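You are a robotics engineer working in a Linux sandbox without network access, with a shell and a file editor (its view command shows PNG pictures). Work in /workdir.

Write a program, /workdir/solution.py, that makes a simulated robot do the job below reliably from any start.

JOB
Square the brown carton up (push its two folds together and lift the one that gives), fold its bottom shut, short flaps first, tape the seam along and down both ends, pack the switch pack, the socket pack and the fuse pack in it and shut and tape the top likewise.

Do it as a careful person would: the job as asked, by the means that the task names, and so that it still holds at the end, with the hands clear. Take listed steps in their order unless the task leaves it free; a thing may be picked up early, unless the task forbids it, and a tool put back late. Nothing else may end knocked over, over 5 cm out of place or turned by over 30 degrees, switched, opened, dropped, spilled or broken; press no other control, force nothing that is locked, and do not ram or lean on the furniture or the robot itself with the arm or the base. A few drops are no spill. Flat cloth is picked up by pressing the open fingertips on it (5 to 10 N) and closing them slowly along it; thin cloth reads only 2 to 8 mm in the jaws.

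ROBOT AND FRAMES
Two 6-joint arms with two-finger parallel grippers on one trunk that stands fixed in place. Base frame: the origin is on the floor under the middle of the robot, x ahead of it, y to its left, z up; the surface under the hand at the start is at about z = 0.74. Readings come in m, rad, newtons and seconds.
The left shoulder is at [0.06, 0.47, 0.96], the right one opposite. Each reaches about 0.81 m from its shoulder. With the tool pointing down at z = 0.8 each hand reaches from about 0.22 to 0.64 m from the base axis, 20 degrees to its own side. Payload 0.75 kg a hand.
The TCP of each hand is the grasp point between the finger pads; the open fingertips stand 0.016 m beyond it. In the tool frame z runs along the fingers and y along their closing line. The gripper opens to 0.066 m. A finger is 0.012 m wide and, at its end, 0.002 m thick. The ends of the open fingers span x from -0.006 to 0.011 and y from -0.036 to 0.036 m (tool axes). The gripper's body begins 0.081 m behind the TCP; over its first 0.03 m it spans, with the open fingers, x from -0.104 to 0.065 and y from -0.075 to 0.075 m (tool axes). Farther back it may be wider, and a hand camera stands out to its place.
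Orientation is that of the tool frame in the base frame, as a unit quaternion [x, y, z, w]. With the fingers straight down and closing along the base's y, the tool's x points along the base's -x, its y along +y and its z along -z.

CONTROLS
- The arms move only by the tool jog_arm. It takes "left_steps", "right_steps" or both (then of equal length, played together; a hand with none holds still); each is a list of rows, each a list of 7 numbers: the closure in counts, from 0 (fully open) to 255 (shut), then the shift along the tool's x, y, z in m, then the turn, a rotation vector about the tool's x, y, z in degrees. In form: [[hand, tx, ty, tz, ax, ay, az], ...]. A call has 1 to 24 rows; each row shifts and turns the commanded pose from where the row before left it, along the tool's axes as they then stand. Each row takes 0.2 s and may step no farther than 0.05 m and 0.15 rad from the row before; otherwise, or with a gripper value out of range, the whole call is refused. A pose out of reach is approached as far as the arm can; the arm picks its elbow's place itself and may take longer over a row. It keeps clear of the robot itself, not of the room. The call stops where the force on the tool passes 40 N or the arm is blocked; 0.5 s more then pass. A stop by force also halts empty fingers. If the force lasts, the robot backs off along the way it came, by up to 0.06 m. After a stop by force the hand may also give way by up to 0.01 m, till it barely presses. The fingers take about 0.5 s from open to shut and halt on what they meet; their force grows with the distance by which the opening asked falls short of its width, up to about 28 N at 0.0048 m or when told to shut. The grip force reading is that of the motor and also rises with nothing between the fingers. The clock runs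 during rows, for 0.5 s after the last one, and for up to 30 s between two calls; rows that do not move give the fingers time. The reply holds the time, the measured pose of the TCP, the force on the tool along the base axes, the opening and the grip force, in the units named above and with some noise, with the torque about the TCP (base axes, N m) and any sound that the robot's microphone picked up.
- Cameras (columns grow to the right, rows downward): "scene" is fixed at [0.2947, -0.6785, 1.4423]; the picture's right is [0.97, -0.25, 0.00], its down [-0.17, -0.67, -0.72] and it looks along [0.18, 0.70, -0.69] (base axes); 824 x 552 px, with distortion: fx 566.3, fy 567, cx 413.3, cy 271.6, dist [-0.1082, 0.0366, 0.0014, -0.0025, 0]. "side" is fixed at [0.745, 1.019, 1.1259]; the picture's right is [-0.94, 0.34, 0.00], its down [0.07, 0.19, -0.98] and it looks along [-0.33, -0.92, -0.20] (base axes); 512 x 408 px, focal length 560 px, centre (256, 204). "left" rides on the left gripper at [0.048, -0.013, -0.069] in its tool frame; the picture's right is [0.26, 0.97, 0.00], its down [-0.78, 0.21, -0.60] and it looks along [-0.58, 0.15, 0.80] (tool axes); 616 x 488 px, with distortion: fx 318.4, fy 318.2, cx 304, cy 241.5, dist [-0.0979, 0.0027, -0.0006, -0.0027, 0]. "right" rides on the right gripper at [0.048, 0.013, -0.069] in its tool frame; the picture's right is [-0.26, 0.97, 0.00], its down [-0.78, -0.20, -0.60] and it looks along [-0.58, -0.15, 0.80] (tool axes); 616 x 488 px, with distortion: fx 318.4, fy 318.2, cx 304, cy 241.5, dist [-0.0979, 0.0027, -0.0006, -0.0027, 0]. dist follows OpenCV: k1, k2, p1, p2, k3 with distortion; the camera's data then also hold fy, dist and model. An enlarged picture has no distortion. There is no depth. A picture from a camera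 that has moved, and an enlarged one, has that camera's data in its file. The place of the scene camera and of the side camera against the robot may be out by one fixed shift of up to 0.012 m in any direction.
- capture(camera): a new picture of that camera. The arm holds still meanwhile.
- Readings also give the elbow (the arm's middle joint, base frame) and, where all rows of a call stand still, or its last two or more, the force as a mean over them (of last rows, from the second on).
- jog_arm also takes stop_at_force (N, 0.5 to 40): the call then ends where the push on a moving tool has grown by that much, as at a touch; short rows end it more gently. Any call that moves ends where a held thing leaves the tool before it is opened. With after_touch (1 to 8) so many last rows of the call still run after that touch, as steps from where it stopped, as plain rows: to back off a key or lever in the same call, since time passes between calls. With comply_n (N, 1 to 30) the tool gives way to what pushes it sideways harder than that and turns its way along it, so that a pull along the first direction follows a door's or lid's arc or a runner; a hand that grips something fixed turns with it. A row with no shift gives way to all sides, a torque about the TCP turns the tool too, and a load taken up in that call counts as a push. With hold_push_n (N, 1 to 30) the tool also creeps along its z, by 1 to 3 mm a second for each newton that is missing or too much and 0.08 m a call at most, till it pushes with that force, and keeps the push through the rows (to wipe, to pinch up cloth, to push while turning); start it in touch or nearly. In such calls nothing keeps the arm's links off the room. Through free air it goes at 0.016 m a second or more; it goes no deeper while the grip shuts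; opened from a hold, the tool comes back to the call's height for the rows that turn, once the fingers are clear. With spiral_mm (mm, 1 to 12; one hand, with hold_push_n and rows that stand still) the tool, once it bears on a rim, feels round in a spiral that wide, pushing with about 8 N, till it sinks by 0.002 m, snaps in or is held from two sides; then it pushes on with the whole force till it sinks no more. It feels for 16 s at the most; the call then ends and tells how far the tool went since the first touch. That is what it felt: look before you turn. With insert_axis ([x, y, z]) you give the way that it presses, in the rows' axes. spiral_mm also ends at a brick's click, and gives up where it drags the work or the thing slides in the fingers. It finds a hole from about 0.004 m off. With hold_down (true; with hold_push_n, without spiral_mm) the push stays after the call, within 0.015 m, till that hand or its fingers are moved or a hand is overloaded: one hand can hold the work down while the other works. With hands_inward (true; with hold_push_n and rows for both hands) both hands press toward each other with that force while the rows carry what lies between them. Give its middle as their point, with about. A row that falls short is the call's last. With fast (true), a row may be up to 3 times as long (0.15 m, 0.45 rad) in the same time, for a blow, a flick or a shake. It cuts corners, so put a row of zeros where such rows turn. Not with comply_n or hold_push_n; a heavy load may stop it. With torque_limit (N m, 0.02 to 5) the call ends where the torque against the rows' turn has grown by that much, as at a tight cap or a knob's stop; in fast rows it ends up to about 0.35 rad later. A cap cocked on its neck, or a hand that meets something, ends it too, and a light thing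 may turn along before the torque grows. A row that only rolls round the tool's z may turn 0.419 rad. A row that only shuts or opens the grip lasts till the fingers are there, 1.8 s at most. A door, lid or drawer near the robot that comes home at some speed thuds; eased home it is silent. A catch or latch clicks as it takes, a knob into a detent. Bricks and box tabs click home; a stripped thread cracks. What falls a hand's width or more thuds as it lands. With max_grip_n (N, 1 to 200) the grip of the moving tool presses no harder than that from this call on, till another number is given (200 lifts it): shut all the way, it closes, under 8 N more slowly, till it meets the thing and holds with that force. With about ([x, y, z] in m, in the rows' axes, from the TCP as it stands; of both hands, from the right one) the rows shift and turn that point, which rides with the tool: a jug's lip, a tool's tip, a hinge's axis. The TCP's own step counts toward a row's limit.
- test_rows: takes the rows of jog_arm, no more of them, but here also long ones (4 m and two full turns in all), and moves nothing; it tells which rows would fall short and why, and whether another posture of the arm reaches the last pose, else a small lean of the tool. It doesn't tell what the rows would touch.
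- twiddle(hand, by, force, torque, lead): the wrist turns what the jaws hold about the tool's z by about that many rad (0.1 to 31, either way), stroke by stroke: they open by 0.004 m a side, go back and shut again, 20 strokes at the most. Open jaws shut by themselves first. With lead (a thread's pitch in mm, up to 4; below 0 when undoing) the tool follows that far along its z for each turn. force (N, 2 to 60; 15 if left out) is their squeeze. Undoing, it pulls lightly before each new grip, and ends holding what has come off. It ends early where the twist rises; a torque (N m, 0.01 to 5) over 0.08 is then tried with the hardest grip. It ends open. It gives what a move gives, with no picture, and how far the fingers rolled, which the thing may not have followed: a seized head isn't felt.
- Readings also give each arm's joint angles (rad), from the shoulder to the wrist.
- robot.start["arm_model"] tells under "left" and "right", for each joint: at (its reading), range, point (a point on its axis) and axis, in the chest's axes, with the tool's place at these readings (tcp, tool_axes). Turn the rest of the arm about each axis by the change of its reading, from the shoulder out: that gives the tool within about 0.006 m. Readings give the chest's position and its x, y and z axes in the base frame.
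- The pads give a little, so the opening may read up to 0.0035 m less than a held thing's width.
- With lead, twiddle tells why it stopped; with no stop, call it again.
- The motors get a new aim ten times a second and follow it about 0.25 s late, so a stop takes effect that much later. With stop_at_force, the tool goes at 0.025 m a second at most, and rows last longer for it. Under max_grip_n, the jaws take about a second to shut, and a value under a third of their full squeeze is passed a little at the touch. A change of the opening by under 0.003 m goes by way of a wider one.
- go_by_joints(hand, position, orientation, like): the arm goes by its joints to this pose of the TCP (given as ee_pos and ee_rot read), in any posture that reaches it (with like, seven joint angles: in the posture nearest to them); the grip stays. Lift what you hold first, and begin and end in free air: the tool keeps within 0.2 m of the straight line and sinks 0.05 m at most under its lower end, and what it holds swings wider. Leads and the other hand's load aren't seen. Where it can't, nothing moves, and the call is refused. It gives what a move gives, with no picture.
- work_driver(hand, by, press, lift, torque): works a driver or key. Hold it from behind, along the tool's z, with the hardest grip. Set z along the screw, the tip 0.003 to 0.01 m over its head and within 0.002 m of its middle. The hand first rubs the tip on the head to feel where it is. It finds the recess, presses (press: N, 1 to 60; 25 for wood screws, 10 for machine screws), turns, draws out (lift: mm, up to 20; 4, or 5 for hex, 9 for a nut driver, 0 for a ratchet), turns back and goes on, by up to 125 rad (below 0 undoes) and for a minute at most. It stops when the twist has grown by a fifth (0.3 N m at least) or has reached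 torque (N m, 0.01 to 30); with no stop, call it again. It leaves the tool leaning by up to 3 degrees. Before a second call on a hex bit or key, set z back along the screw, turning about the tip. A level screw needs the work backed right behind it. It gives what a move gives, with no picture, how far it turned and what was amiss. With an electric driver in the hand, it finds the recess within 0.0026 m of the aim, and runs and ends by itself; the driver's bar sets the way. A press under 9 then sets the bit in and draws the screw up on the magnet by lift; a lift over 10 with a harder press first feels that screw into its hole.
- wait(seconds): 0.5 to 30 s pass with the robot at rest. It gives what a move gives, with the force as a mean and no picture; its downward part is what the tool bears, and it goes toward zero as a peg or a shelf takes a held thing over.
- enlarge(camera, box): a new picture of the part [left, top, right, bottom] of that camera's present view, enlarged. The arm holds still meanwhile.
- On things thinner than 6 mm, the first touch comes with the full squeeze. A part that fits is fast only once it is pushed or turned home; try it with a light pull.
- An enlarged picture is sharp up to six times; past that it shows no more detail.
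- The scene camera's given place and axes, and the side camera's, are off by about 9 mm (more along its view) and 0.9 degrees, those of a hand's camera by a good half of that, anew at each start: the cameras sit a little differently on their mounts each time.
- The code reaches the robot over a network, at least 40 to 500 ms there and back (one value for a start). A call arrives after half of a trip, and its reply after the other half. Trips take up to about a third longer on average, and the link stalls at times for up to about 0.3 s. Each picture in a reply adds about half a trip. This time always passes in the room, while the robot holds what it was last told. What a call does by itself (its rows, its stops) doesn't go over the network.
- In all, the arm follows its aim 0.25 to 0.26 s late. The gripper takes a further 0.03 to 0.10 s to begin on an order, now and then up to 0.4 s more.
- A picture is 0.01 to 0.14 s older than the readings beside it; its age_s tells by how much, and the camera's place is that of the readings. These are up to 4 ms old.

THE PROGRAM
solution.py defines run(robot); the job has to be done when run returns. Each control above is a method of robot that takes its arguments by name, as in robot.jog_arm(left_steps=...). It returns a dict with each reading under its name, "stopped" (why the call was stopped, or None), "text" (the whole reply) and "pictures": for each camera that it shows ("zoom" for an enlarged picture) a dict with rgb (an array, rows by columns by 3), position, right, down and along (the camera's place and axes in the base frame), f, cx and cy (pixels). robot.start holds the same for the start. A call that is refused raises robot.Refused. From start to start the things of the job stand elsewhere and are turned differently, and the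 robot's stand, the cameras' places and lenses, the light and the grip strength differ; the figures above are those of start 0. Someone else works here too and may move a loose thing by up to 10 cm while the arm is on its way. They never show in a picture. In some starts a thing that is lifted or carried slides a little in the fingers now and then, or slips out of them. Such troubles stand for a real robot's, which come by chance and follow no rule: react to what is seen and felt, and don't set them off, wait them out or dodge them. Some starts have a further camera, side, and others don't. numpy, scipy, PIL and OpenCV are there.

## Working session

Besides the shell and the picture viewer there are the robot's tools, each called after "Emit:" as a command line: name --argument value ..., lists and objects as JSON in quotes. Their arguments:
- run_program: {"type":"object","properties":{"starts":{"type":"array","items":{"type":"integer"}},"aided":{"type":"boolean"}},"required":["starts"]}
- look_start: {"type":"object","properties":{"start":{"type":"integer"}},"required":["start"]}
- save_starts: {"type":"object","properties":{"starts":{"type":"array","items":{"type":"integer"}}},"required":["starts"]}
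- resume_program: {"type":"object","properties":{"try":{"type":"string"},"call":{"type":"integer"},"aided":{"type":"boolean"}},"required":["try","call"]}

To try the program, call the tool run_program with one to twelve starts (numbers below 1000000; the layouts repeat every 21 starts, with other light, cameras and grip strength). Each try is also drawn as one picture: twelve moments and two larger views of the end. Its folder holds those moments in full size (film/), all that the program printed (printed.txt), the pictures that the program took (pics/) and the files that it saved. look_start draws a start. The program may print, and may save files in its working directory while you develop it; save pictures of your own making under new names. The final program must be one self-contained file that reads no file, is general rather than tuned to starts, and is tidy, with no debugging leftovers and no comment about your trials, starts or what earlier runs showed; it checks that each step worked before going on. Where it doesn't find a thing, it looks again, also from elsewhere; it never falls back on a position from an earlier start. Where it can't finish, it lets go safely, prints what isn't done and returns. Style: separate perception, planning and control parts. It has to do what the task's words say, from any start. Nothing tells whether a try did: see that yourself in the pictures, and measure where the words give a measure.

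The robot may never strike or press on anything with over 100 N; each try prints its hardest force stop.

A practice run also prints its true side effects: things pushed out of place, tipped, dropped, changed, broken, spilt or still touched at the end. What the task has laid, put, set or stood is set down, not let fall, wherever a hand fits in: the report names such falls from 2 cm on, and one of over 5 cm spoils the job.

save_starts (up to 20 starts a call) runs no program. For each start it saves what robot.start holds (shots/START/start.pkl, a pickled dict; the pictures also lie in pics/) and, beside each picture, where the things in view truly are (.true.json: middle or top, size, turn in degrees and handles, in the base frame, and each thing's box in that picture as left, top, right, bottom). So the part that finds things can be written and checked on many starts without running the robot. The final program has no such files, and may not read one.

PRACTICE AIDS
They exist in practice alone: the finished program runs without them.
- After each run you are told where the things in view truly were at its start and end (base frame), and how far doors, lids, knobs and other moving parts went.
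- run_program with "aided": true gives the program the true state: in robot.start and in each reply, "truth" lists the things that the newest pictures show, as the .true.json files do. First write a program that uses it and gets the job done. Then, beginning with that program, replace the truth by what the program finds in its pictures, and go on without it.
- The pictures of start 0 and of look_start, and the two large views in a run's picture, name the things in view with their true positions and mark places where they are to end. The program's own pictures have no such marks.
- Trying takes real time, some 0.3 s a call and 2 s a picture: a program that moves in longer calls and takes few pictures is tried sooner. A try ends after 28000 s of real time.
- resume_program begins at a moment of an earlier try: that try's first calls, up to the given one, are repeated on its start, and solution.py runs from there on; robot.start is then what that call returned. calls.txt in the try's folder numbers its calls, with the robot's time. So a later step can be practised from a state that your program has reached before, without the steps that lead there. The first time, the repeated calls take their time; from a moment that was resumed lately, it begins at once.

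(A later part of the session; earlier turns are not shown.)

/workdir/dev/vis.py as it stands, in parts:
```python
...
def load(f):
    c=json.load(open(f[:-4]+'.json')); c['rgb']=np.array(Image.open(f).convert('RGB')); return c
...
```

```bash
cd /workdir && for f in e19 calba calba2 mont vis lay2; do echo "#### $f"; cat dev/$f.py; done; ls shots/0 shots/0/pics; cat shots/0/pics/*scene.true.json | head -c 5000
```

```text
#### e19
def run(robot):
    g=Rig(robot); rng=np.random.default_rng(1); data=[]
    for h in H:
        sg=1 if h=='left' else -1; o='right' if h=='left' else 'left'
        g.go(o,[.15,-.35*sg,1.15],DOWN,free=True); g.go(h,[.3,.2*sg,1.1],DOWN,free=True)
        c=robot.start['pictures'][h]; p0,R0=A(robot.start[h+'_ee_pos']),Rot.from_quat(robot.start[h+'_ee_rot']).as_matrix()
        Rc=R0.T@np.column_stack([c['right'],c['down'],c['along']]); pc=R0.T@(A(c['position'])-p0)
        n=0
        while n<26:
            cam=A(rng.uniform(.22,.5),sg*rng.uniform(-.05,.35),rng.uniform(.98,1.15)); tgt=A(.47,0,.74)+rng.normal(0,.04,3)*A(1,1,0)
            a=unit(tgt-cam); M=frame(a,rng.normal(size=3)); R=M@Rc.T; p=cam-R@pc
            if p[2]<.93 or R[2,2]>0.1: continue
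            q0=joints(g.last,h); qa=near(h,p,R,q0)
            if qa is None or not qa[1] or abs(qa[0][4])<.3 or qa[0][1]>1.0: continue
            q=qa[0]; line=[fk(h,q0+(q-q0)*k/10) for k in range(11)]
            if min(min(l[0][2],l[3][2]) for l in line)<.92 or max(l[0][0] for l in line)>.6 or np.abs(q-q0).max()>2.2: continue
            g.jmove(h,p,R,flip=q[4]<0,hold=2)
            r=robot.capture(camera=h); g.note(r); pic=r['pictures'][h]
            data.append((h,{k:v for k,v in g.last.items() if k.startswith(h)},{k:v for k,v in pic.items() if k!='rgb'},r['truth'],g.sgn[h].copy())); n+=1
    pickle.dump((data,robot.start['arm_model']),open('cal.pkl','wb')); print(r['truth'] if len(str(r['truth']))<900 else str(r['truth'])[:900])
#### calba
import sys,glob,pickle,cv2,json,time
exec(open('/workdir/dev/lib.py').read())
from scipy.optimize import least_squares
from scipy import ndimage as ndi, sparse
sys.path.insert(0,'/workdir/dev'); from vis import load
run=sys.argv[1]
data,arm=pickle.load(open(f'/workdir/runs/{run}/cal.pkl','rb'))
fs=[f for f in sorted(glob.glob(f'/workdir/runs/{run}/pics/*.png')) if '000_' not in f]
C=[load(f) for f in fs]; FM={}
for h in H:
    ims=np.array([c['rgb'].max(2) for c,f in zip(C,fs) if h in f]); m=ndi.binary_opening(np.percentile(ims,75,axis=0)<85,iterations=2); FM[h]=ndi.binary_dilation(m,iterations=8)
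sift=cv2.SIFT_create(1500,contrastThreshold=.015); F=[]
for c,d in zip(C,data):
    k,de=sift.detectAndCompute(cv2.cvtColor(c['rgb'],cv2.COLOR_RGB2GRAY),(~FM[d[0]]).astype('u1'))
    uv=np.array([p.pt for p in k]); K=np.array([[c['f'],0,c['cx']],[0,c['fy'],c['cy']],[0,0,1]])
    x=cv2.undistortPointsIter(uv[:,None],K,A(c['dist']),None,None,(3,30,1e-8))[:,0]
    de=np.sqrt(de/de.sum(1,keepdims=True)); F.append((np.c_[x,np.ones(len(x))],de,uv))
M=[]
for i in range(len(C)):
    for j in range(i):
        S=F[i][1]@F[j][1].T; b=S.argmax(1); s=np.sort(S,1)[:,-2:]; d=np.sqrt(np.maximum(2-2*s,1e-9))
        ok=(d[:,1]<.75*d[:,0])&(S.argmax(0)[b]==np.arange(len(b)))
        a=np.where(ok)[0]; b=b[ok]
        if len(a)<15: continue
        E,inl=cv2.findEssentialMat(F[i][0][a,:2],F[j][0][b,:2],np.eye(3),cv2.RANSAC,.999,1.2/318)
        if inl is None or inl.sum()<15: continue
        inl=inl[:,0]>0; M.append((i,j,F[i][0][a[inl]],F[j][0][b[inl]]))
print(len(M),'pairs',sum(len(m[2]) for m in M),'matches', np.median([len(f[0]) for f in F]))
pickle.dump((M,[(d[0],joints(d[1],d[0]),np.column_stack([c['right'],c['down'],c['along']]),A(c['position']),d[4]) for c,d in zip(C,data)]),open(f'/workdir/runs/{run}/match.pkl','wb'))
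#### calba2
import sys,pickle
src=open('/workdir/dev/calmod.py').read(); exec(src[:src.index('for run in')])
run=sys.argv[1]; M,V=pickle.load(open(f'/workdir/runs/{run}/match.pkl','rb'))
rng=np.random.default_rng(0); I=[];J=[];Xa=[];Xb=[]
for i,j,a,b in M:
    k=rng.permutation(len(a))[:25]; I+=[i]*len(k); J+=[j]*len(k); Xa.append(a[k]); Xb.append(b[k])
I=np.array(I);J=np.array(J);Xa=np.vstack(Xa);Xb=np.vstack(Xb)
taus=[chain(v[0],v[1])[2] for v in V]; nom=[fk(v[0],v[1])[:2] for v in V]
def epi(Rs,ps):
    a=np.einsum('nij,nj->ni',Rs[I],Xa); b=np.einsum('nij,nj->ni',Rs[J],Xb); t=ps[J]-ps[I]
    ta=np.cross(t,a); tb=np.cross(t,b)
    la=np.einsum('nji,nj->ni',Rs[J],ta)[:,:2]; lb=np.einsum('nji,nj->ni',Rs[I],tb)[:,:2]
    return 318*(ta*b).sum(1)/np.sqrt((la**2).sum(1)+(lb**2).sum(1))
def cams(x,use):
    Rs=[];ps=[]; x=x.reshape(2,-1)
    for (h,q,R0,p0,sg),tau,(pn,Rn) in zip(V,taus,nom):
        y=x[H.index(h)]; X=np.zeros((6,6)); X[use]=y[6:].reshape(-1,6)
        p1,R1=fk(h,q+X[0]+X[1]*tau+X[2]*np.tanh(tau/.02)+X[3]*sg+X[4]*np.sin(q)+X[5]*np.cos(q))[:2]
        Rs.append(R1@expm(y[:3])@Rn.T@R0); ps.append(p1+R1@(Rn.T@(p0-pn)+y[3:6]))
    return np.array(Rs),np.array(ps)
x0=np.zeros(24)
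for name,use in (('offs',[0]),('offs+flex',[0,1]),('offs+gsign',[0,2]),('offs+dir',[0,3]),('offs+harm',[0,4,5]),('all',[0,1,2,3])):
    pr=np.tile(np.r_[[.02]*3,[.008]*3,[.05]*6*len(use)],2)
    x=np.zeros((2,6+6*len(use))); x[:,:12]=x0.reshape(2,12); x=x.ravel()
    for sc in ((10,2) if name=='offs' else (1.5,)):
        s=least_squares(lambda x:np.r_[epi(*cams(x,use)),x/pr],x,loss='cauchy',f_scale=sc,x_scale=pr,max_nfev=15); x=s.x
    if name=='offs': x0=x
    print(name,'median px %.2f'%np.median(np.abs(epi(*cams(x,use)))))
    if name in('offs','all'):
        for y in x.reshape(2,-1): print('   mount',np.round(np.degrees(y[:3]),1),np.round(y[3:6]*1000,1)); print(np.round(np.degrees(y[6:].reshape(-1,6)),2))
#### mont
import sys,glob
from PIL import Image, ImageDraw
# mont.py run pattern cols width [start:end]
run=sorted(glob.glob(f'/workdir/runs/{sys.argv[1]}*'))[-1] if sys.argv[1]!='last' else sorted(glob.glob('/workdir/runs/*'),key=lambda s:int(s.split('/')[-1].split('_')[0]))[-1]
fs=sorted(sum([glob.glob(f'{run}/pics/*{p}*.png') for p in sys.argv[2].split(',')],[]))
cols=int(sys.argv[3]); w=int(sys.argv[4])
if len(sys.argv)>5:
    if ':' in sys.argv[5]: fs=fs[slice(*[int(x) if x else None for x in sys.argv[5].split(':')])]
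    else: fs=[fs[int(i)] for i in sys.argv[5].split(',')]
ims=[Image.open(f) for f in fs]
ims=[i.resize((w,int(i.height*w/i.width)),Image.LANCZOS) for i in ims]
h=max(i.height for i in ims)
out=Image.new('RGB',(w*cols,h*((len(ims)+cols-1)//cols)))
for k,(i,f) in enumerate(zip(ims,fs)):
    ImageDraw.Draw(i).text((3,3),f.split('/')[-1][:-4],fill=(255,255,0)); out.paste(i,((k%cols)*w,(k//cols)*h))
out.save('/workdir/v/a.png'); print(run,len(fs),out.size)
#### vis
import numpy as np, json, cv2
from PIL import Image
def load(f):
    c=json.load(open(f[:-4]+'.json')); c['rgb']=np.array(Image.open(f).convert('RGB')); return c
def project(c,P):
    P=np.asarray(P,float); d=P-np.array(c['position']); z=d@np.array(c['along']); x=d@np.array(c['right'])/z; y=d@np.array(c['down'])/z
    k1,k2,p1,p2,k3=c.get('dist',[0]*5); r=x*x+y*y; s=1+k1*r+k2*r*r+k3*r**3
    xd=x*s+2*p1*x*y+p2*(r+2*x*x); yd=y*s+p1*(r+2*y*y)+2*p2*x*y
    return np.stack([c['cx']+c['f']*xd,c['cy']+c.get('fy',c['f'])*yd],-1)
def ortho(c,x0,x1,y0,y1,z,res):
    X,Y=np.meshgrid(np.arange(x0,x1,res),np.arange(y1,y0,-res))
    uv=project(c,np.stack([X,Y,np.full_like(X,z)],-1)).astype(np.float32)
    return cv2.remap(c['rgb'],uv[...,0],uv[...,1],cv2.INTER_CUBIC)
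#### lay2
import json,glob,numpy as np,cv2
exec(open('/workdir/dev/lib.py').read())
tiles=[]
for s in range(20):
    T={}
    for f in glob.glob(f'/workdir/shots/{s}/pics/*.true.json'):
        t=json.load(open(f))
        for x in (t['things'] if isinstance(t,dict) else t): T[x['name']]=x
    o=f"{s:2d} "
    im=np.full((330,250,3),255,'u1')
    px=lambda p:(int((p[0]-.05)*320),int((.42-p[1])*320))
    def rect(c,yaw,a,b,col):
        R=rz(yaw)[:2,:2]; cv2.polylines(im,[np.array([px(A(c[:2])+R@A(i*a/2,j*b/2)) for i,j in((1,1),(1,-1),(-1,-1),(-1,1))])],True,col,1)
    c=T['brown carton']; u=rz(c['yaw'])@A(1,0,0); cc=A(c['centre'])+.075*u; rect(cc,c['yaw'],.37,.25,(60,100,150))
    o+=f"C({cc[0]:.2f},{cc[1]:.2f},{c['yaw']:.0f}) "
    for n,col,sz in(('switch pack',(0,200,0),(.115,.056)),('socket pack',(60,60,60),(.115,.056)),('fuse pack',(0,130,255),(.085,.05)),('red tape gun',(0,0,255),(.307,.125))):
        if n not in T: o+=n+' ? '; continue
        p=A(T[n]['centre']); y=T[n].get('yaw',0); rect(p,y,*sz,col)
        d=[np.linalg.norm((p-shoulder(h))[:2]) for h in H]; h=H[int(np.argmin(d))]; b=np.degrees(np.arctan2(*(p-shoulder(h))[[1,0]]))
        o+=f"{n[:3]}({p[0]:.2f},{p[1]:.2f}) {h[0]}{min(d):.2f} a{abs((y-b+90)%180-90):.0f} | "
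    for h in H: cv2.circle(im,px(shoulder(h)),int(.58*320),(200,200,200),1)
    rect((.38,-.10),-42,.227,.157,(255,0,0))
    cv2.putText(im,str(s),(3,15),0,.5,(0,0,0)); cv2.line(im,px((.17,.5)),px((.17,-.7)),(150,150,150)); tiles.append(im); print(o)
cv2.imwrite('/workdir/v/a.png',np.vstack([np.hstack(tiles[i:i+7]+[tiles[0]*0]*(7-len(tiles[i:i+7]))) for i in(0,7,14)]))
shots/0:
pics
start.pkl

shots/0/pics:
000_left.json
000_left.png
000_left.true.json
000_right.json
000_right.png
000_right.true.json
000_scene.json
000_scene.png
000_scene.true.json
000_side.json
000_side.png
000_side.true.json
{"time_s": 0.0, "things": [{"name": "brown carton", "centre": [0.276, -0.046, 0.742], "size": [0.22, 0.101, 0.004], "yaw": -81.0, "tilt": 0, "foot_top_z": [0.74, 0.743]}, {"name": "switch pack", "centre": [0.319, 0.161, 0.757], "size": [0.115, 0.056, 0.034], "yaw": 91.0, "tilt": 0, "foot_top_z": [0.74, 0.774], "box": [300, 199, 340, 255]}, {"name": "brown carton inside", "top": [0.232, -0.053, 0.818], "size": [0.208, 0.138], "yaw": -81.0}, {"name": "socket pack", "centre": [0.468, 0.131, 0.759], "size": [0.115, 0.056, 0.038], "yaw": -50.0, "tilt": 0, "foot_top_z": [0.74, 0.778], "box": [365, 197, 432, 250]}, {"name": "fuse pack", "centre": [0.557, -0.043, 0.757], "size": [0.085, 0.05, 0.034], "yaw": 97.0, "tilt": 0, "foot_top_z": [0.74, 0.774], "box": [449, 252, 497, 306]}, {"name": "brown carton left top flap", "centre": [0.354, 0.002, 0.748], "handles": [[0.384, 0.007, 0.748]], "moves": "turns", "axis": [-0.16, 0.99, -0.03], "pivot": [0.317, -0.004, 0.748], "now": 0.0, "shut_open": [90.0, 0.0], "box": [318, 253, 387, 319]}, {"name": "brown carton back wall", "centre": [0.3, -0.194, 0.751], "moves": "turns", "axis": [-0.99, -0.16, 0.0], "pivot": [0.317, -0.302, 0.749], "now": 178.0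, "shut_open": [90.0, 0.0], "box": [284, 319, 398, 459]}, {"name": "brown carton left wall", "centre": [0.27, -0.011, 0.748], "moves": "turns", "axis": [-0.99, -0.16, 0.0], "pivot": [0.282, -0.085, 0.749], "now": 2.0, "shut_open": [90.0, 0.0], "box": [266, 263, 344, 337]}, {"name": "brown carton back bottom flap", "centre": [0.212, -0.208, 0.751], "handles": [[0.188, -0.248, 0.751]], "moves": "turns", "axis": [0.16, -0.99, 0.0], "pivot": [0.25, -0.202, 0.751], "now": 0.0, "shut_open": [90.0, 0.0], "box": [248, 339, 325, 477]}, {"name": "brown carton front bottom flap", "centre": [0.188, -0.06, 0.742], "handles": [[0.153, -0.029, 0.742]], "moves": "turns", "axis": [-0.16, 0.99, 0.0], "pivot": [0.226, -0.054, 0.742], "now": 0.0, "shut_open": [90.0, 0.0], "box": [248, 338, 285, 351]}, {"name": "brown carton left bottom flap", "centre": [0.186, -0.025, 0.748], "handles": [[0.161, -0.053, 0.749]], "moves": "turns", "axis": [0.16, -0.99, 0.03], "pivot": [0.224, -0.019, 0.748], "now": 0.0, "shut_open": [90.0, 0.0], "box": [244, 279, 287, 349]}, {"name": "brown carton back top flap", "centre": [0.387, -0.18, 0.751], "handles": [[0.417, -0.175, 0.751]], "moves": "turns", "axis": [-0.16, 0.99, 0.0], "pivot": [0.35, -0.186, 0.751], "now": 0.0, "shut_open": [90.0, 0.0], "box": [347, 307, 446, 429]}, {"name": "brown carton front top flap", "centre": [0.364, -0.032, 0.742], "handles": [[0.393, -0.027, 0.742]], "moves": "turns", "axis": [0.16, -0.99, 0.0], "pivot": [0.326, -0.038, 0.742], "now": 0.0, "shut_open": [90.0, 0.0], "box": [346, 254, 389, 320]}, {"name": "brown carton right wall", "centre": [0.305, -0.229, 0.744], "moves": "turns", "axis": [-0.99, -0.16, 0.0], "pivot": [0.293, -0.154, 0.743], "now": 2.0, "shut_open": [90.0, 0.0], "box": [328, 433, 395, 459]}, {"name": "brown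 carton right bottom flap", "centre": [0.221, -0.242, 0.744], "handles": [[0.188, -0.223, 0.744]], "moves": "turns", "axis": [-0.16, 0.99, -0.03], "pivot": [0.259, -0.236, 0.744], "now": -0.0, "shut_open": [90.0, 0.0], "box": [273, 456, 325, 478]}, {"name": "brown carton right top flap", "centre": [0.389, -0.215, 0.744], "handles": [[0.418, -0.21, 0.744]], "moves": "turns", "axis": [0.16, -0.99, 0.03], "pivot": [0.351, -0.221, 0.744], "now": -0.0, "shut_open": [90.0, 0.0], "box": [398, 413, 444, 431]}]}
```

View /workdir/shots/0/pics/000_scene.png

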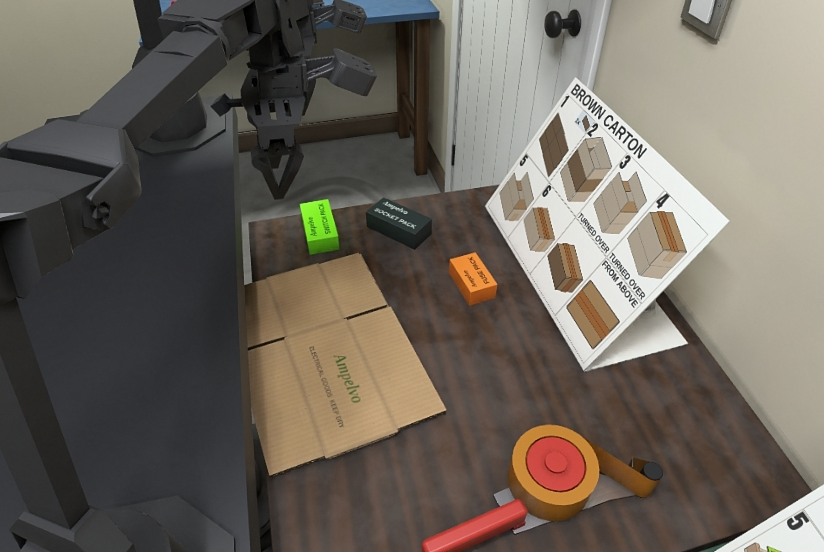

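```bash
cd /workdir && python3 - <<'E'
from PIL import Image
import glob
ims=[Image.open(f'shots/{s}/pics/000_scene.png').resize((412,276),Image.LANCZOS) for s in range(1,17)]
o=Image.new('RGB',(412*4,276*4))
for k,i in enumerate(ims): o.paste(i,((k%4)*412,(k//4)*276))
o.save('v/a.png')
E
python3 dev/lay2.py > /tmp/lay.txt; cp v/a.png v/lay.png; cat /tmp/lay.txt; python3 - <<'E'
from PIL import Image
ims=[Image.open(f'/workdir/shots/{s}/pics/000_scene.png').resize((412,276),Image.LANCZOS) for s in range(1,17)]
o=Image.new('RGB',(412*4,276*4))
for k,i in enumerate(ims): o.paste(i,((k%4)*412,(k//4)*276))
o.save('/workdir/v/a.png')
E
```

```text
 0 C(0.29,-0.12,-81) swi(0.32,0.16) l0.40 a39 | soc(0.47,0.13) l0.53 a10 | fus(0.56,-0.04) r0.66 a56 | red tape gun ? 
 1 C(0.34,-0.19,-64) swi(0.35,0.12) l0.46 a79 | soc(0.49,0.09) l0.57 a65 | fus(0.59,0.02) l0.70 a68 | red(0.46,-0.46) r0.40 a7 | 
 2 C(0.48,-0.23,-66) swi(0.46,0.16) l0.50 a65 | soc(0.64,0.16) l0.66 a3 | fus(0.53,0.04) l0.64 a50 | red tape gun ? 
 3 C(0.45,-0.09,-81) swi(0.39,0.20) l0.43 a16 | soc(0.61,0.17) l0.63 a3 | fus(0.63,-0.07) r0.70 a73 | red(0.43,-0.38) r0.38 a16 | 
 4 C(0.43,-0.11,-73) swi(0.31,0.19) l0.38 a2 | soc(0.48,0.18) l0.52 a57 | fus(0.60,0.17) l0.62 a58 | red tape gun ? 
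 5 C(0.38,-0.10,-90) swi(0.32,0.21) l0.37 a37 | soc(0.47,0.21) l0.48 a21 | fus(0.60,0.09) l0.67 a64 | red tape gun ? 
 6 C(0.46,-0.04,-111) swi(0.36,0.25) l0.37 a1 | soc(0.51,0.23) l0.51 a25 | fus(0.68,0.21) l0.68 a16 | red tape gun ? 
 7 C(0.39,-0.14,-77) swi(0.32,0.23) l0.36 a37 | soc(0.50,0.20) l0.52 a45 | fus(0.67,0.23) l0.65 a86 | red tape gun ? 
 8 C(0.39,-0.12,-90) swi(0.33,0.15) l0.41 a82 | soc(0.50,0.17) l0.53 a26 | fus(0.58,0.07) l0.65 a1 | red tape gun ? 
 9 C(0.42,-0.23,-84) swi(0.35,0.06) l0.51 a63 | soc(0.50,0.07) l0.59 a11 | fus(0.61,-0.13) r0.65 a65 | red tape gun ? 
10 C(0.40,-0.23,-107) swi(0.31,0.08) l0.47 a36 | soc(0.42,0.08) l0.53 a57 | fus(0.54,0.10) l0.61 a63 | red tape gun ? 
11 C(0.41,-0.10,-110) swi(0.41,0.17) l0.46 a59 | soc(0.68,0.20) l0.67 a29 | fus(0.66,0.09) l0.71 a35 | red(0.54,-0.36) r0.49 a21 | 
12 C(0.34,-0.04,-90) swi(0.26,0.23) l0.31 a8 | soc(0.49,0.26) l0.48 a56 | fus(0.58,0.07) l0.66 a12 | red(0.51,-0.35) r0.47 a10 | 
13 C(0.34,-0.17,-74) swi(0.38,0.13) l0.47 a38 | soc(0.52,0.13) l0.58 a87 | fus(0.59,-0.11) r0.64 a88 | red tape gun ? 
14 C(0.43,-0.17,-86) swi(0.36,0.11) l0.47 a10 | soc(0.51,0.14) l0.56 a10 | fus(0.65,0.11) l0.70 a49 | red tape gun ? 
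15 C(0.38,-0.23,-87) swi(0.34,0.05) l0.51 a80 | soc(0.60,0.04) l0.69 a60 | fus(0.46,0.09) l0.55 a59 | red(0.50,-0.47) r0.44 a12 | 
16 C(0.31,-0.21,-85) swi(0.24,0.07) l0.44 a14 | soc(0.39,0.08) l0.52 a32 | fus(0.60,-0.17) r0.62 a63 | red(0.44,-0.47) r0.38 a15 | 
17 C(0.37,-0.08,-79) swi(0.31,0.21) l0.36 a19 | soc(0.50,0.27) l0.48 a10 | fus(0.56,0.08) l0.63 a64 | red(0.42,-0.32) r0.39 a20 | 
18 C(0.42,-0.09,-75) swi(0.40,0.19) l0.44 a59 | soc(0.66,0.20) l0.66 a53 | fus(0.54,0.17) l0.57 a48 | red tape gun ? 
19 C(0.37,-0.16,-87) swi(0.45,0.16) l0.50 a43 | soc(0.61,0.13) l0.65 a30 | fus(0.63,-0.10) r0.68 a39 | red tape gun ? 
```

View /workdir/v/a.png

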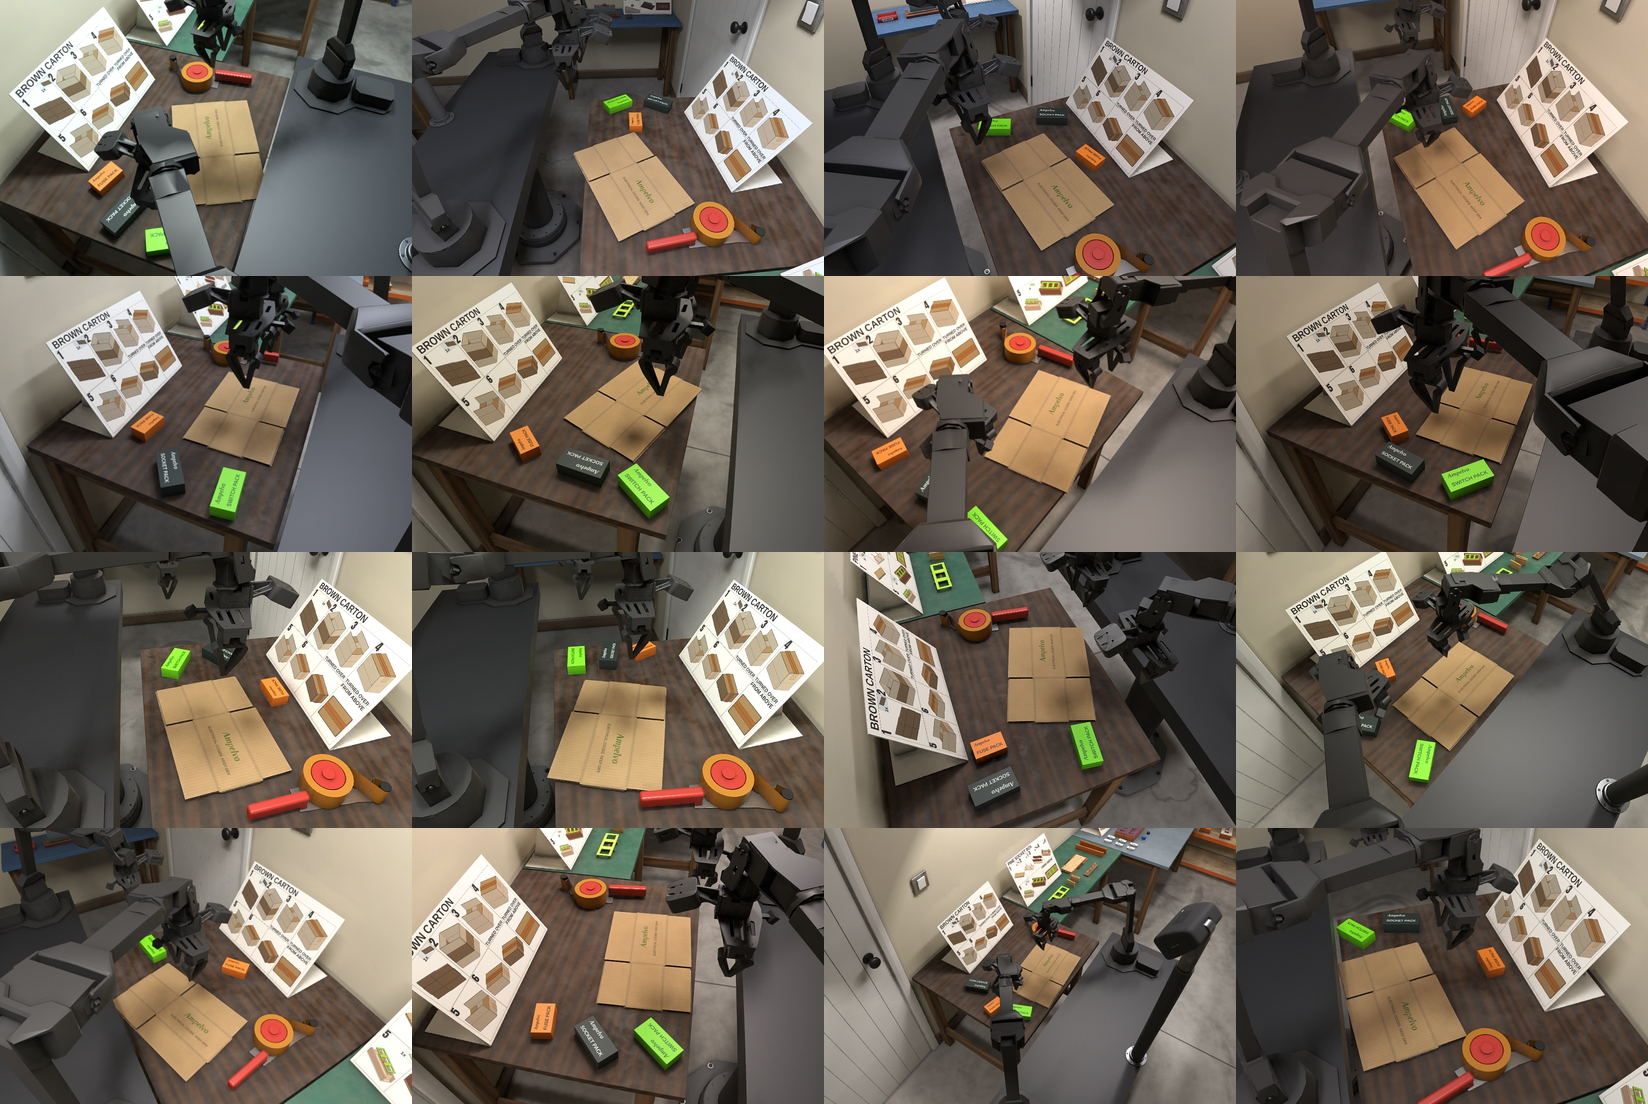

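View /workdir/v/lay.png

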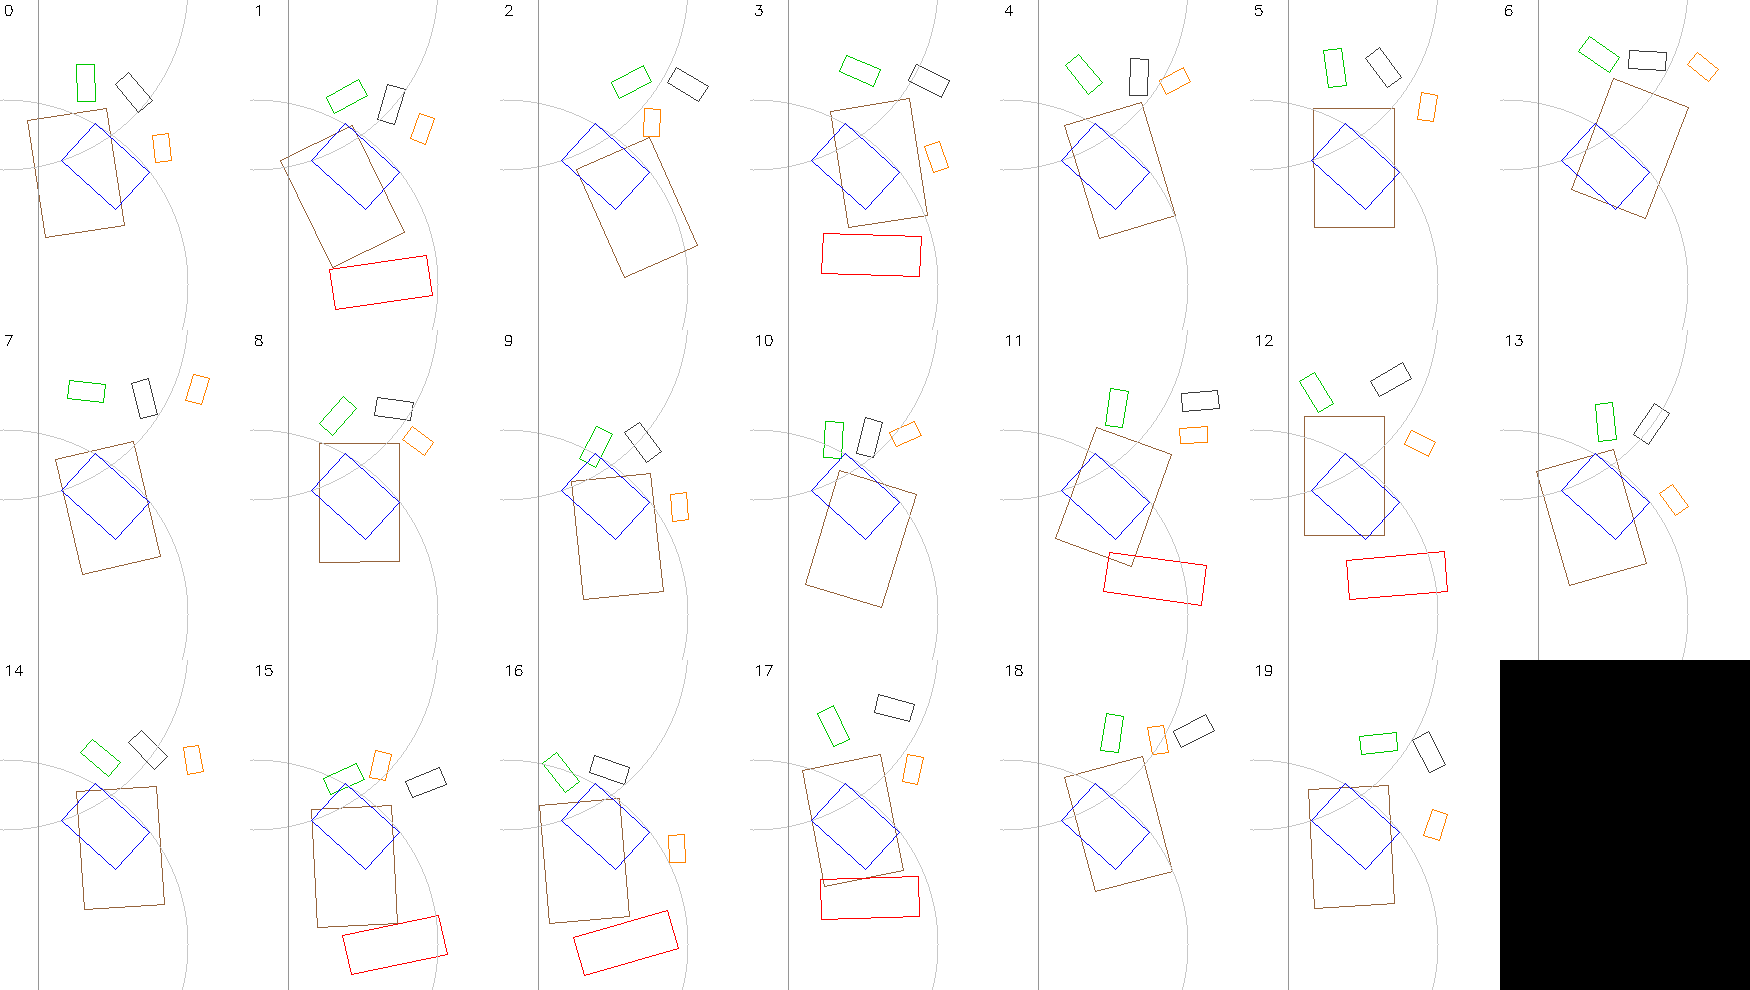

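```bash
cd /workdir && cat > src/mk.sh <<'E'
#!/bin/sh
# mk.sh [dev files...]: build solution.py from the parts, with optional development files appended
cd /workdir && cat src/p[1-9]_*.py "$@" > solution.py && python3 -m py_compile solution.py
E
chmod +x src/mk.sh; python3 - <<'E'
import pickle,numpy as np
from scipy.spatial.transform import Rotation as R
np.set_printoptions(precision=4,suppress=True,linewidth=200)
for s in range(0,20):
    d=pickle.load(open(f'/workdir/shots/{s}/start.pkl','rb'))
    o=f'{s:2d} '
    for h in('left',):
        p=d['pictures'][h]; M=R.from_quat(d[h+'_ee_rot']).as_matrix()
        o+=f"{M.T@(np.array(p['position'])-d[h+'_ee_pos'])} {M.T@p['along']} {p['rgb'].shape} f{p['f']} {p.get('dist')} {p.get('model')} "
    p=d['pictures']['scene']; o+=f"| {p['rgb'].shape} f{p['f']} {p.get('model')} {list(d['pictures'])}"
    print(o)
print({k:v for k,v in d['pictures']['left'].items() if k!='rgb'})
print(d.keys())
E
```

```text
 0 [ 0.0468 -0.0147 -0.0694] [-0.5775  0.1512  0.8022] (488, 616, 3) f318.4 [-0.0979  0.0027 -0.0006 -0.0027  0.    ] radial | (552, 824, 3) f566.3 radial ['scene', 'right', 'left', 'side']
 1 [ 0.0477 -0.0115 -0.0695] [-0.5774  0.1517  0.8023] (488, 616, 3) f318.4 [-0.0979  0.0027 -0.0006 -0.0027  0.    ] radial | (552, 824, 3) f665.4 radial ['scene', 'right', 'left', 'side']
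 2 [ 0.0494 -0.012  -0.0697] [-0.5768  0.1528  0.8023] (488, 616, 3) f318.4 [-0.0979  0.0027 -0.0006 -0.0027  0.    ] radial | (552, 824, 3) f496.8 radial ['scene', 'right', 'left', 'side']
 3 [ 0.049  -0.0113 -0.0694] [-0.5763  0.151   0.8032] (488, 616, 3) f318.4 [-0.0979  0.0027 -0.0006 -0.0027  0.    ] radial | (552, 824, 3) f569.1 radial ['scene', 'right', 'left', 'side']
 4 [ 0.0467 -0.0115 -0.0693] [-0.5774  0.153   0.802 ] (488, 616, 3) f318.4 [-0.0979  0.0027 -0.0006 -0.0027  0.    ] radial | (552, 824, 3) f544.1 radial ['scene', 'right', 'left', 'side']
 5 [ 0.0491 -0.0114 -0.0697] [-0.5775  0.1528  0.802 ] (488, 616, 3) f318.4 [-0.0979  0.0027 -0.0006 -0.0027  0.    ] radial | (552, 824, 3) f643.1 radial ['scene', 'right', 'left', 'side']
 6 [ 0.0472 -0.0117 -0.0694] [-0.5774  0.1533  0.8019] (488, 616, 3) f318.4 [-0.0979  0.0027 -0.0006 -0.0027  0.    ] radial | (552, 824, 3) f615.6 radial ['scene', 'right', 'left', 'side']
 7 [ 0.0469 -0.0136 -0.0695] [-0.5772  0.1526  0.8023] (488, 616, 3) f318.4 [-0.0979  0.0027 -0.0006 -0.0027  0.    ] radial | (552, 824, 3) f676.4 radial ['scene', 'right', 'left', 'side']
 8 [ 0.0479 -0.014  -0.0694] [-0.576   0.1522  0.8031] (488, 616, 3) f318.4 [-0.0979  0.0027 -0.0006 -0.0027  0.    ] radial | (552, 824, 3) f630.1 radial ['scene', 'right', 'left', 'side']
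 9 [ 0.0492 -0.011  -0.0692] [-0.5765  0.1524  0.8028] (488, 616, 3) f318.4 [-0.0979  0.0027 -0.0006 -0.0027  0.    ] radial | (552, 824, 3) f624.8 radial ['scene', 'right', 'left', 'side']
10 [ 0.0461 -0.0133 -0.0696] [-0.5781  0.152   0.8018] (488, 616, 3) f318.4 [-0.0979  0.0027 -0.0006 -0.0027  0.    ] radial | (552, 824, 3) f631.9 radial ['scene', 'right', 'left', 'side']
11 [ 0.0476 -0.0114 -0.0697] [-0.5762  0.1538  0.8027] (488, 616, 3) f318.4 [-0.0979  0.0027 -0.0006 -0.0027  0.    ] radial | (552, 824, 3) f627.1 radial ['scene', 'right', 'left', 'side']
12 [ 0.0488 -0.0138 -0.0696] [-0.5781  0.154   0.8013] (488, 616, 3) f318.4 [-0.0979  0.0027 -0.0006 -0.0027  0.    ] radial | (552, 824, 3) f568.3 radial ['scene', 'right', 'left', 'side']
13 [ 0.0465 -0.0126 -0.0697] [-0.5769  0.1517  0.8026] (488, 616, 3) f318.4 [-0.0979  0.0027 -0.0006 -0.0027  0.    ] radial | (552, 824, 3) f554.2 radial ['scene', 'right', 'left', 'side']
14 [ 0.0463 -0.0136 -0.0696] [-0.5757  0.151   0.8035] (488, 616, 3) f318.4 [-0.0979  0.0027 -0.0006 -0.0027  0.    ] radial | (552, 824, 3) f676.4 radial ['scene', 'right', 'left', 'side']
15 [ 0.0486 -0.0126 -0.0686] [-0.576   0.1529  0.8031] (488, 616, 3) f318.4 [-0.0979  0.0027 -0.0006 -0.0027  0.    ] radial | (552, 824, 3) f676.4 radial ['scene', 'right', 'left', 'side']
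16 [ 0.0502 -0.0132 -0.0696] [-0.5778  0.1544  0.8014] (488, 616, 3) f318.4 [-0.0979  0.0027 -0.0006 -0.0027  0.    ] radial | (552, 824, 3) f667.1 radial ['scene', 'right', 'left', 'side']
17 [ 0.0471 -0.0115 -0.0694] [-0.5761  0.1532  0.8028] (488, 616, 3) f318.4 [-0.0979  0.0027 -0.0006 -0.0027  0.    ] radial | (552, 824, 3) f602.1 radial ['scene', 'right', 'left', 'side']
18 [ 0.049  -0.0118 -0.0693] [-0.5775  0.154   0.8017] (488, 616, 3) f318.4 [-0.0979  0.0027 -0.0006 -0.0027  0.    ] radial | (552, 824, 3) f551.5 radial ['scene', 'right', 'left', 'side']
19 [ 0.0464 -0.0133 -0.0697] [-0.577   0.1522  0.8025] (488, 616, 3) f318.4 [-0.0979  0.0027 -0.0006 -0.0027  0.    ] radial | (552, 824, 3) f676.4 radial ['scene', 'right', 'left', 'side']
{'position': array([0.2312, 0.0699, 1.1242]), 'right': array([-0.2523,  0.9675,  0.0205]), 'down': array([0.7825, 0.1915, 0.5925]), 'along': array([ 0.5693,  0.1655, -0.8054]), 'f': 318.4, 'cx': 304.0, 'cy': 241.5, 'fy': 318.2, 'dist': array([-0.0979,  0.0027, -0.0006, -0.0027,  0.    ]), 'model': 'radial', 'age_s': 0.05}
dict_keys(['stopped', 'text', 'time', 'left_ee_pos', 'left_ee_rot', 'left_contact_force', 'left_ft_torque', 'left_grip_width', 'left_finger_force', 'left_joint angles', 'left_elbow', 'right_ee_pos', 'right_ee_rot', 'right_contact_force', 'right_ft_torque', 'right_grip_width', 'right_finger_force', 'right_joint angles', 'right_elbow', 'chest position', 'chest axes', 'pictures', 'arm_model'])
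```

```bash
cd /workdir && python3 dev/mont.py 034_start8 left,right 4 410 1,3,6,9,12,15,30,33,36,39,42,45
```

```text
/workdir/runs/034_start8 12 (1640, 972)
```

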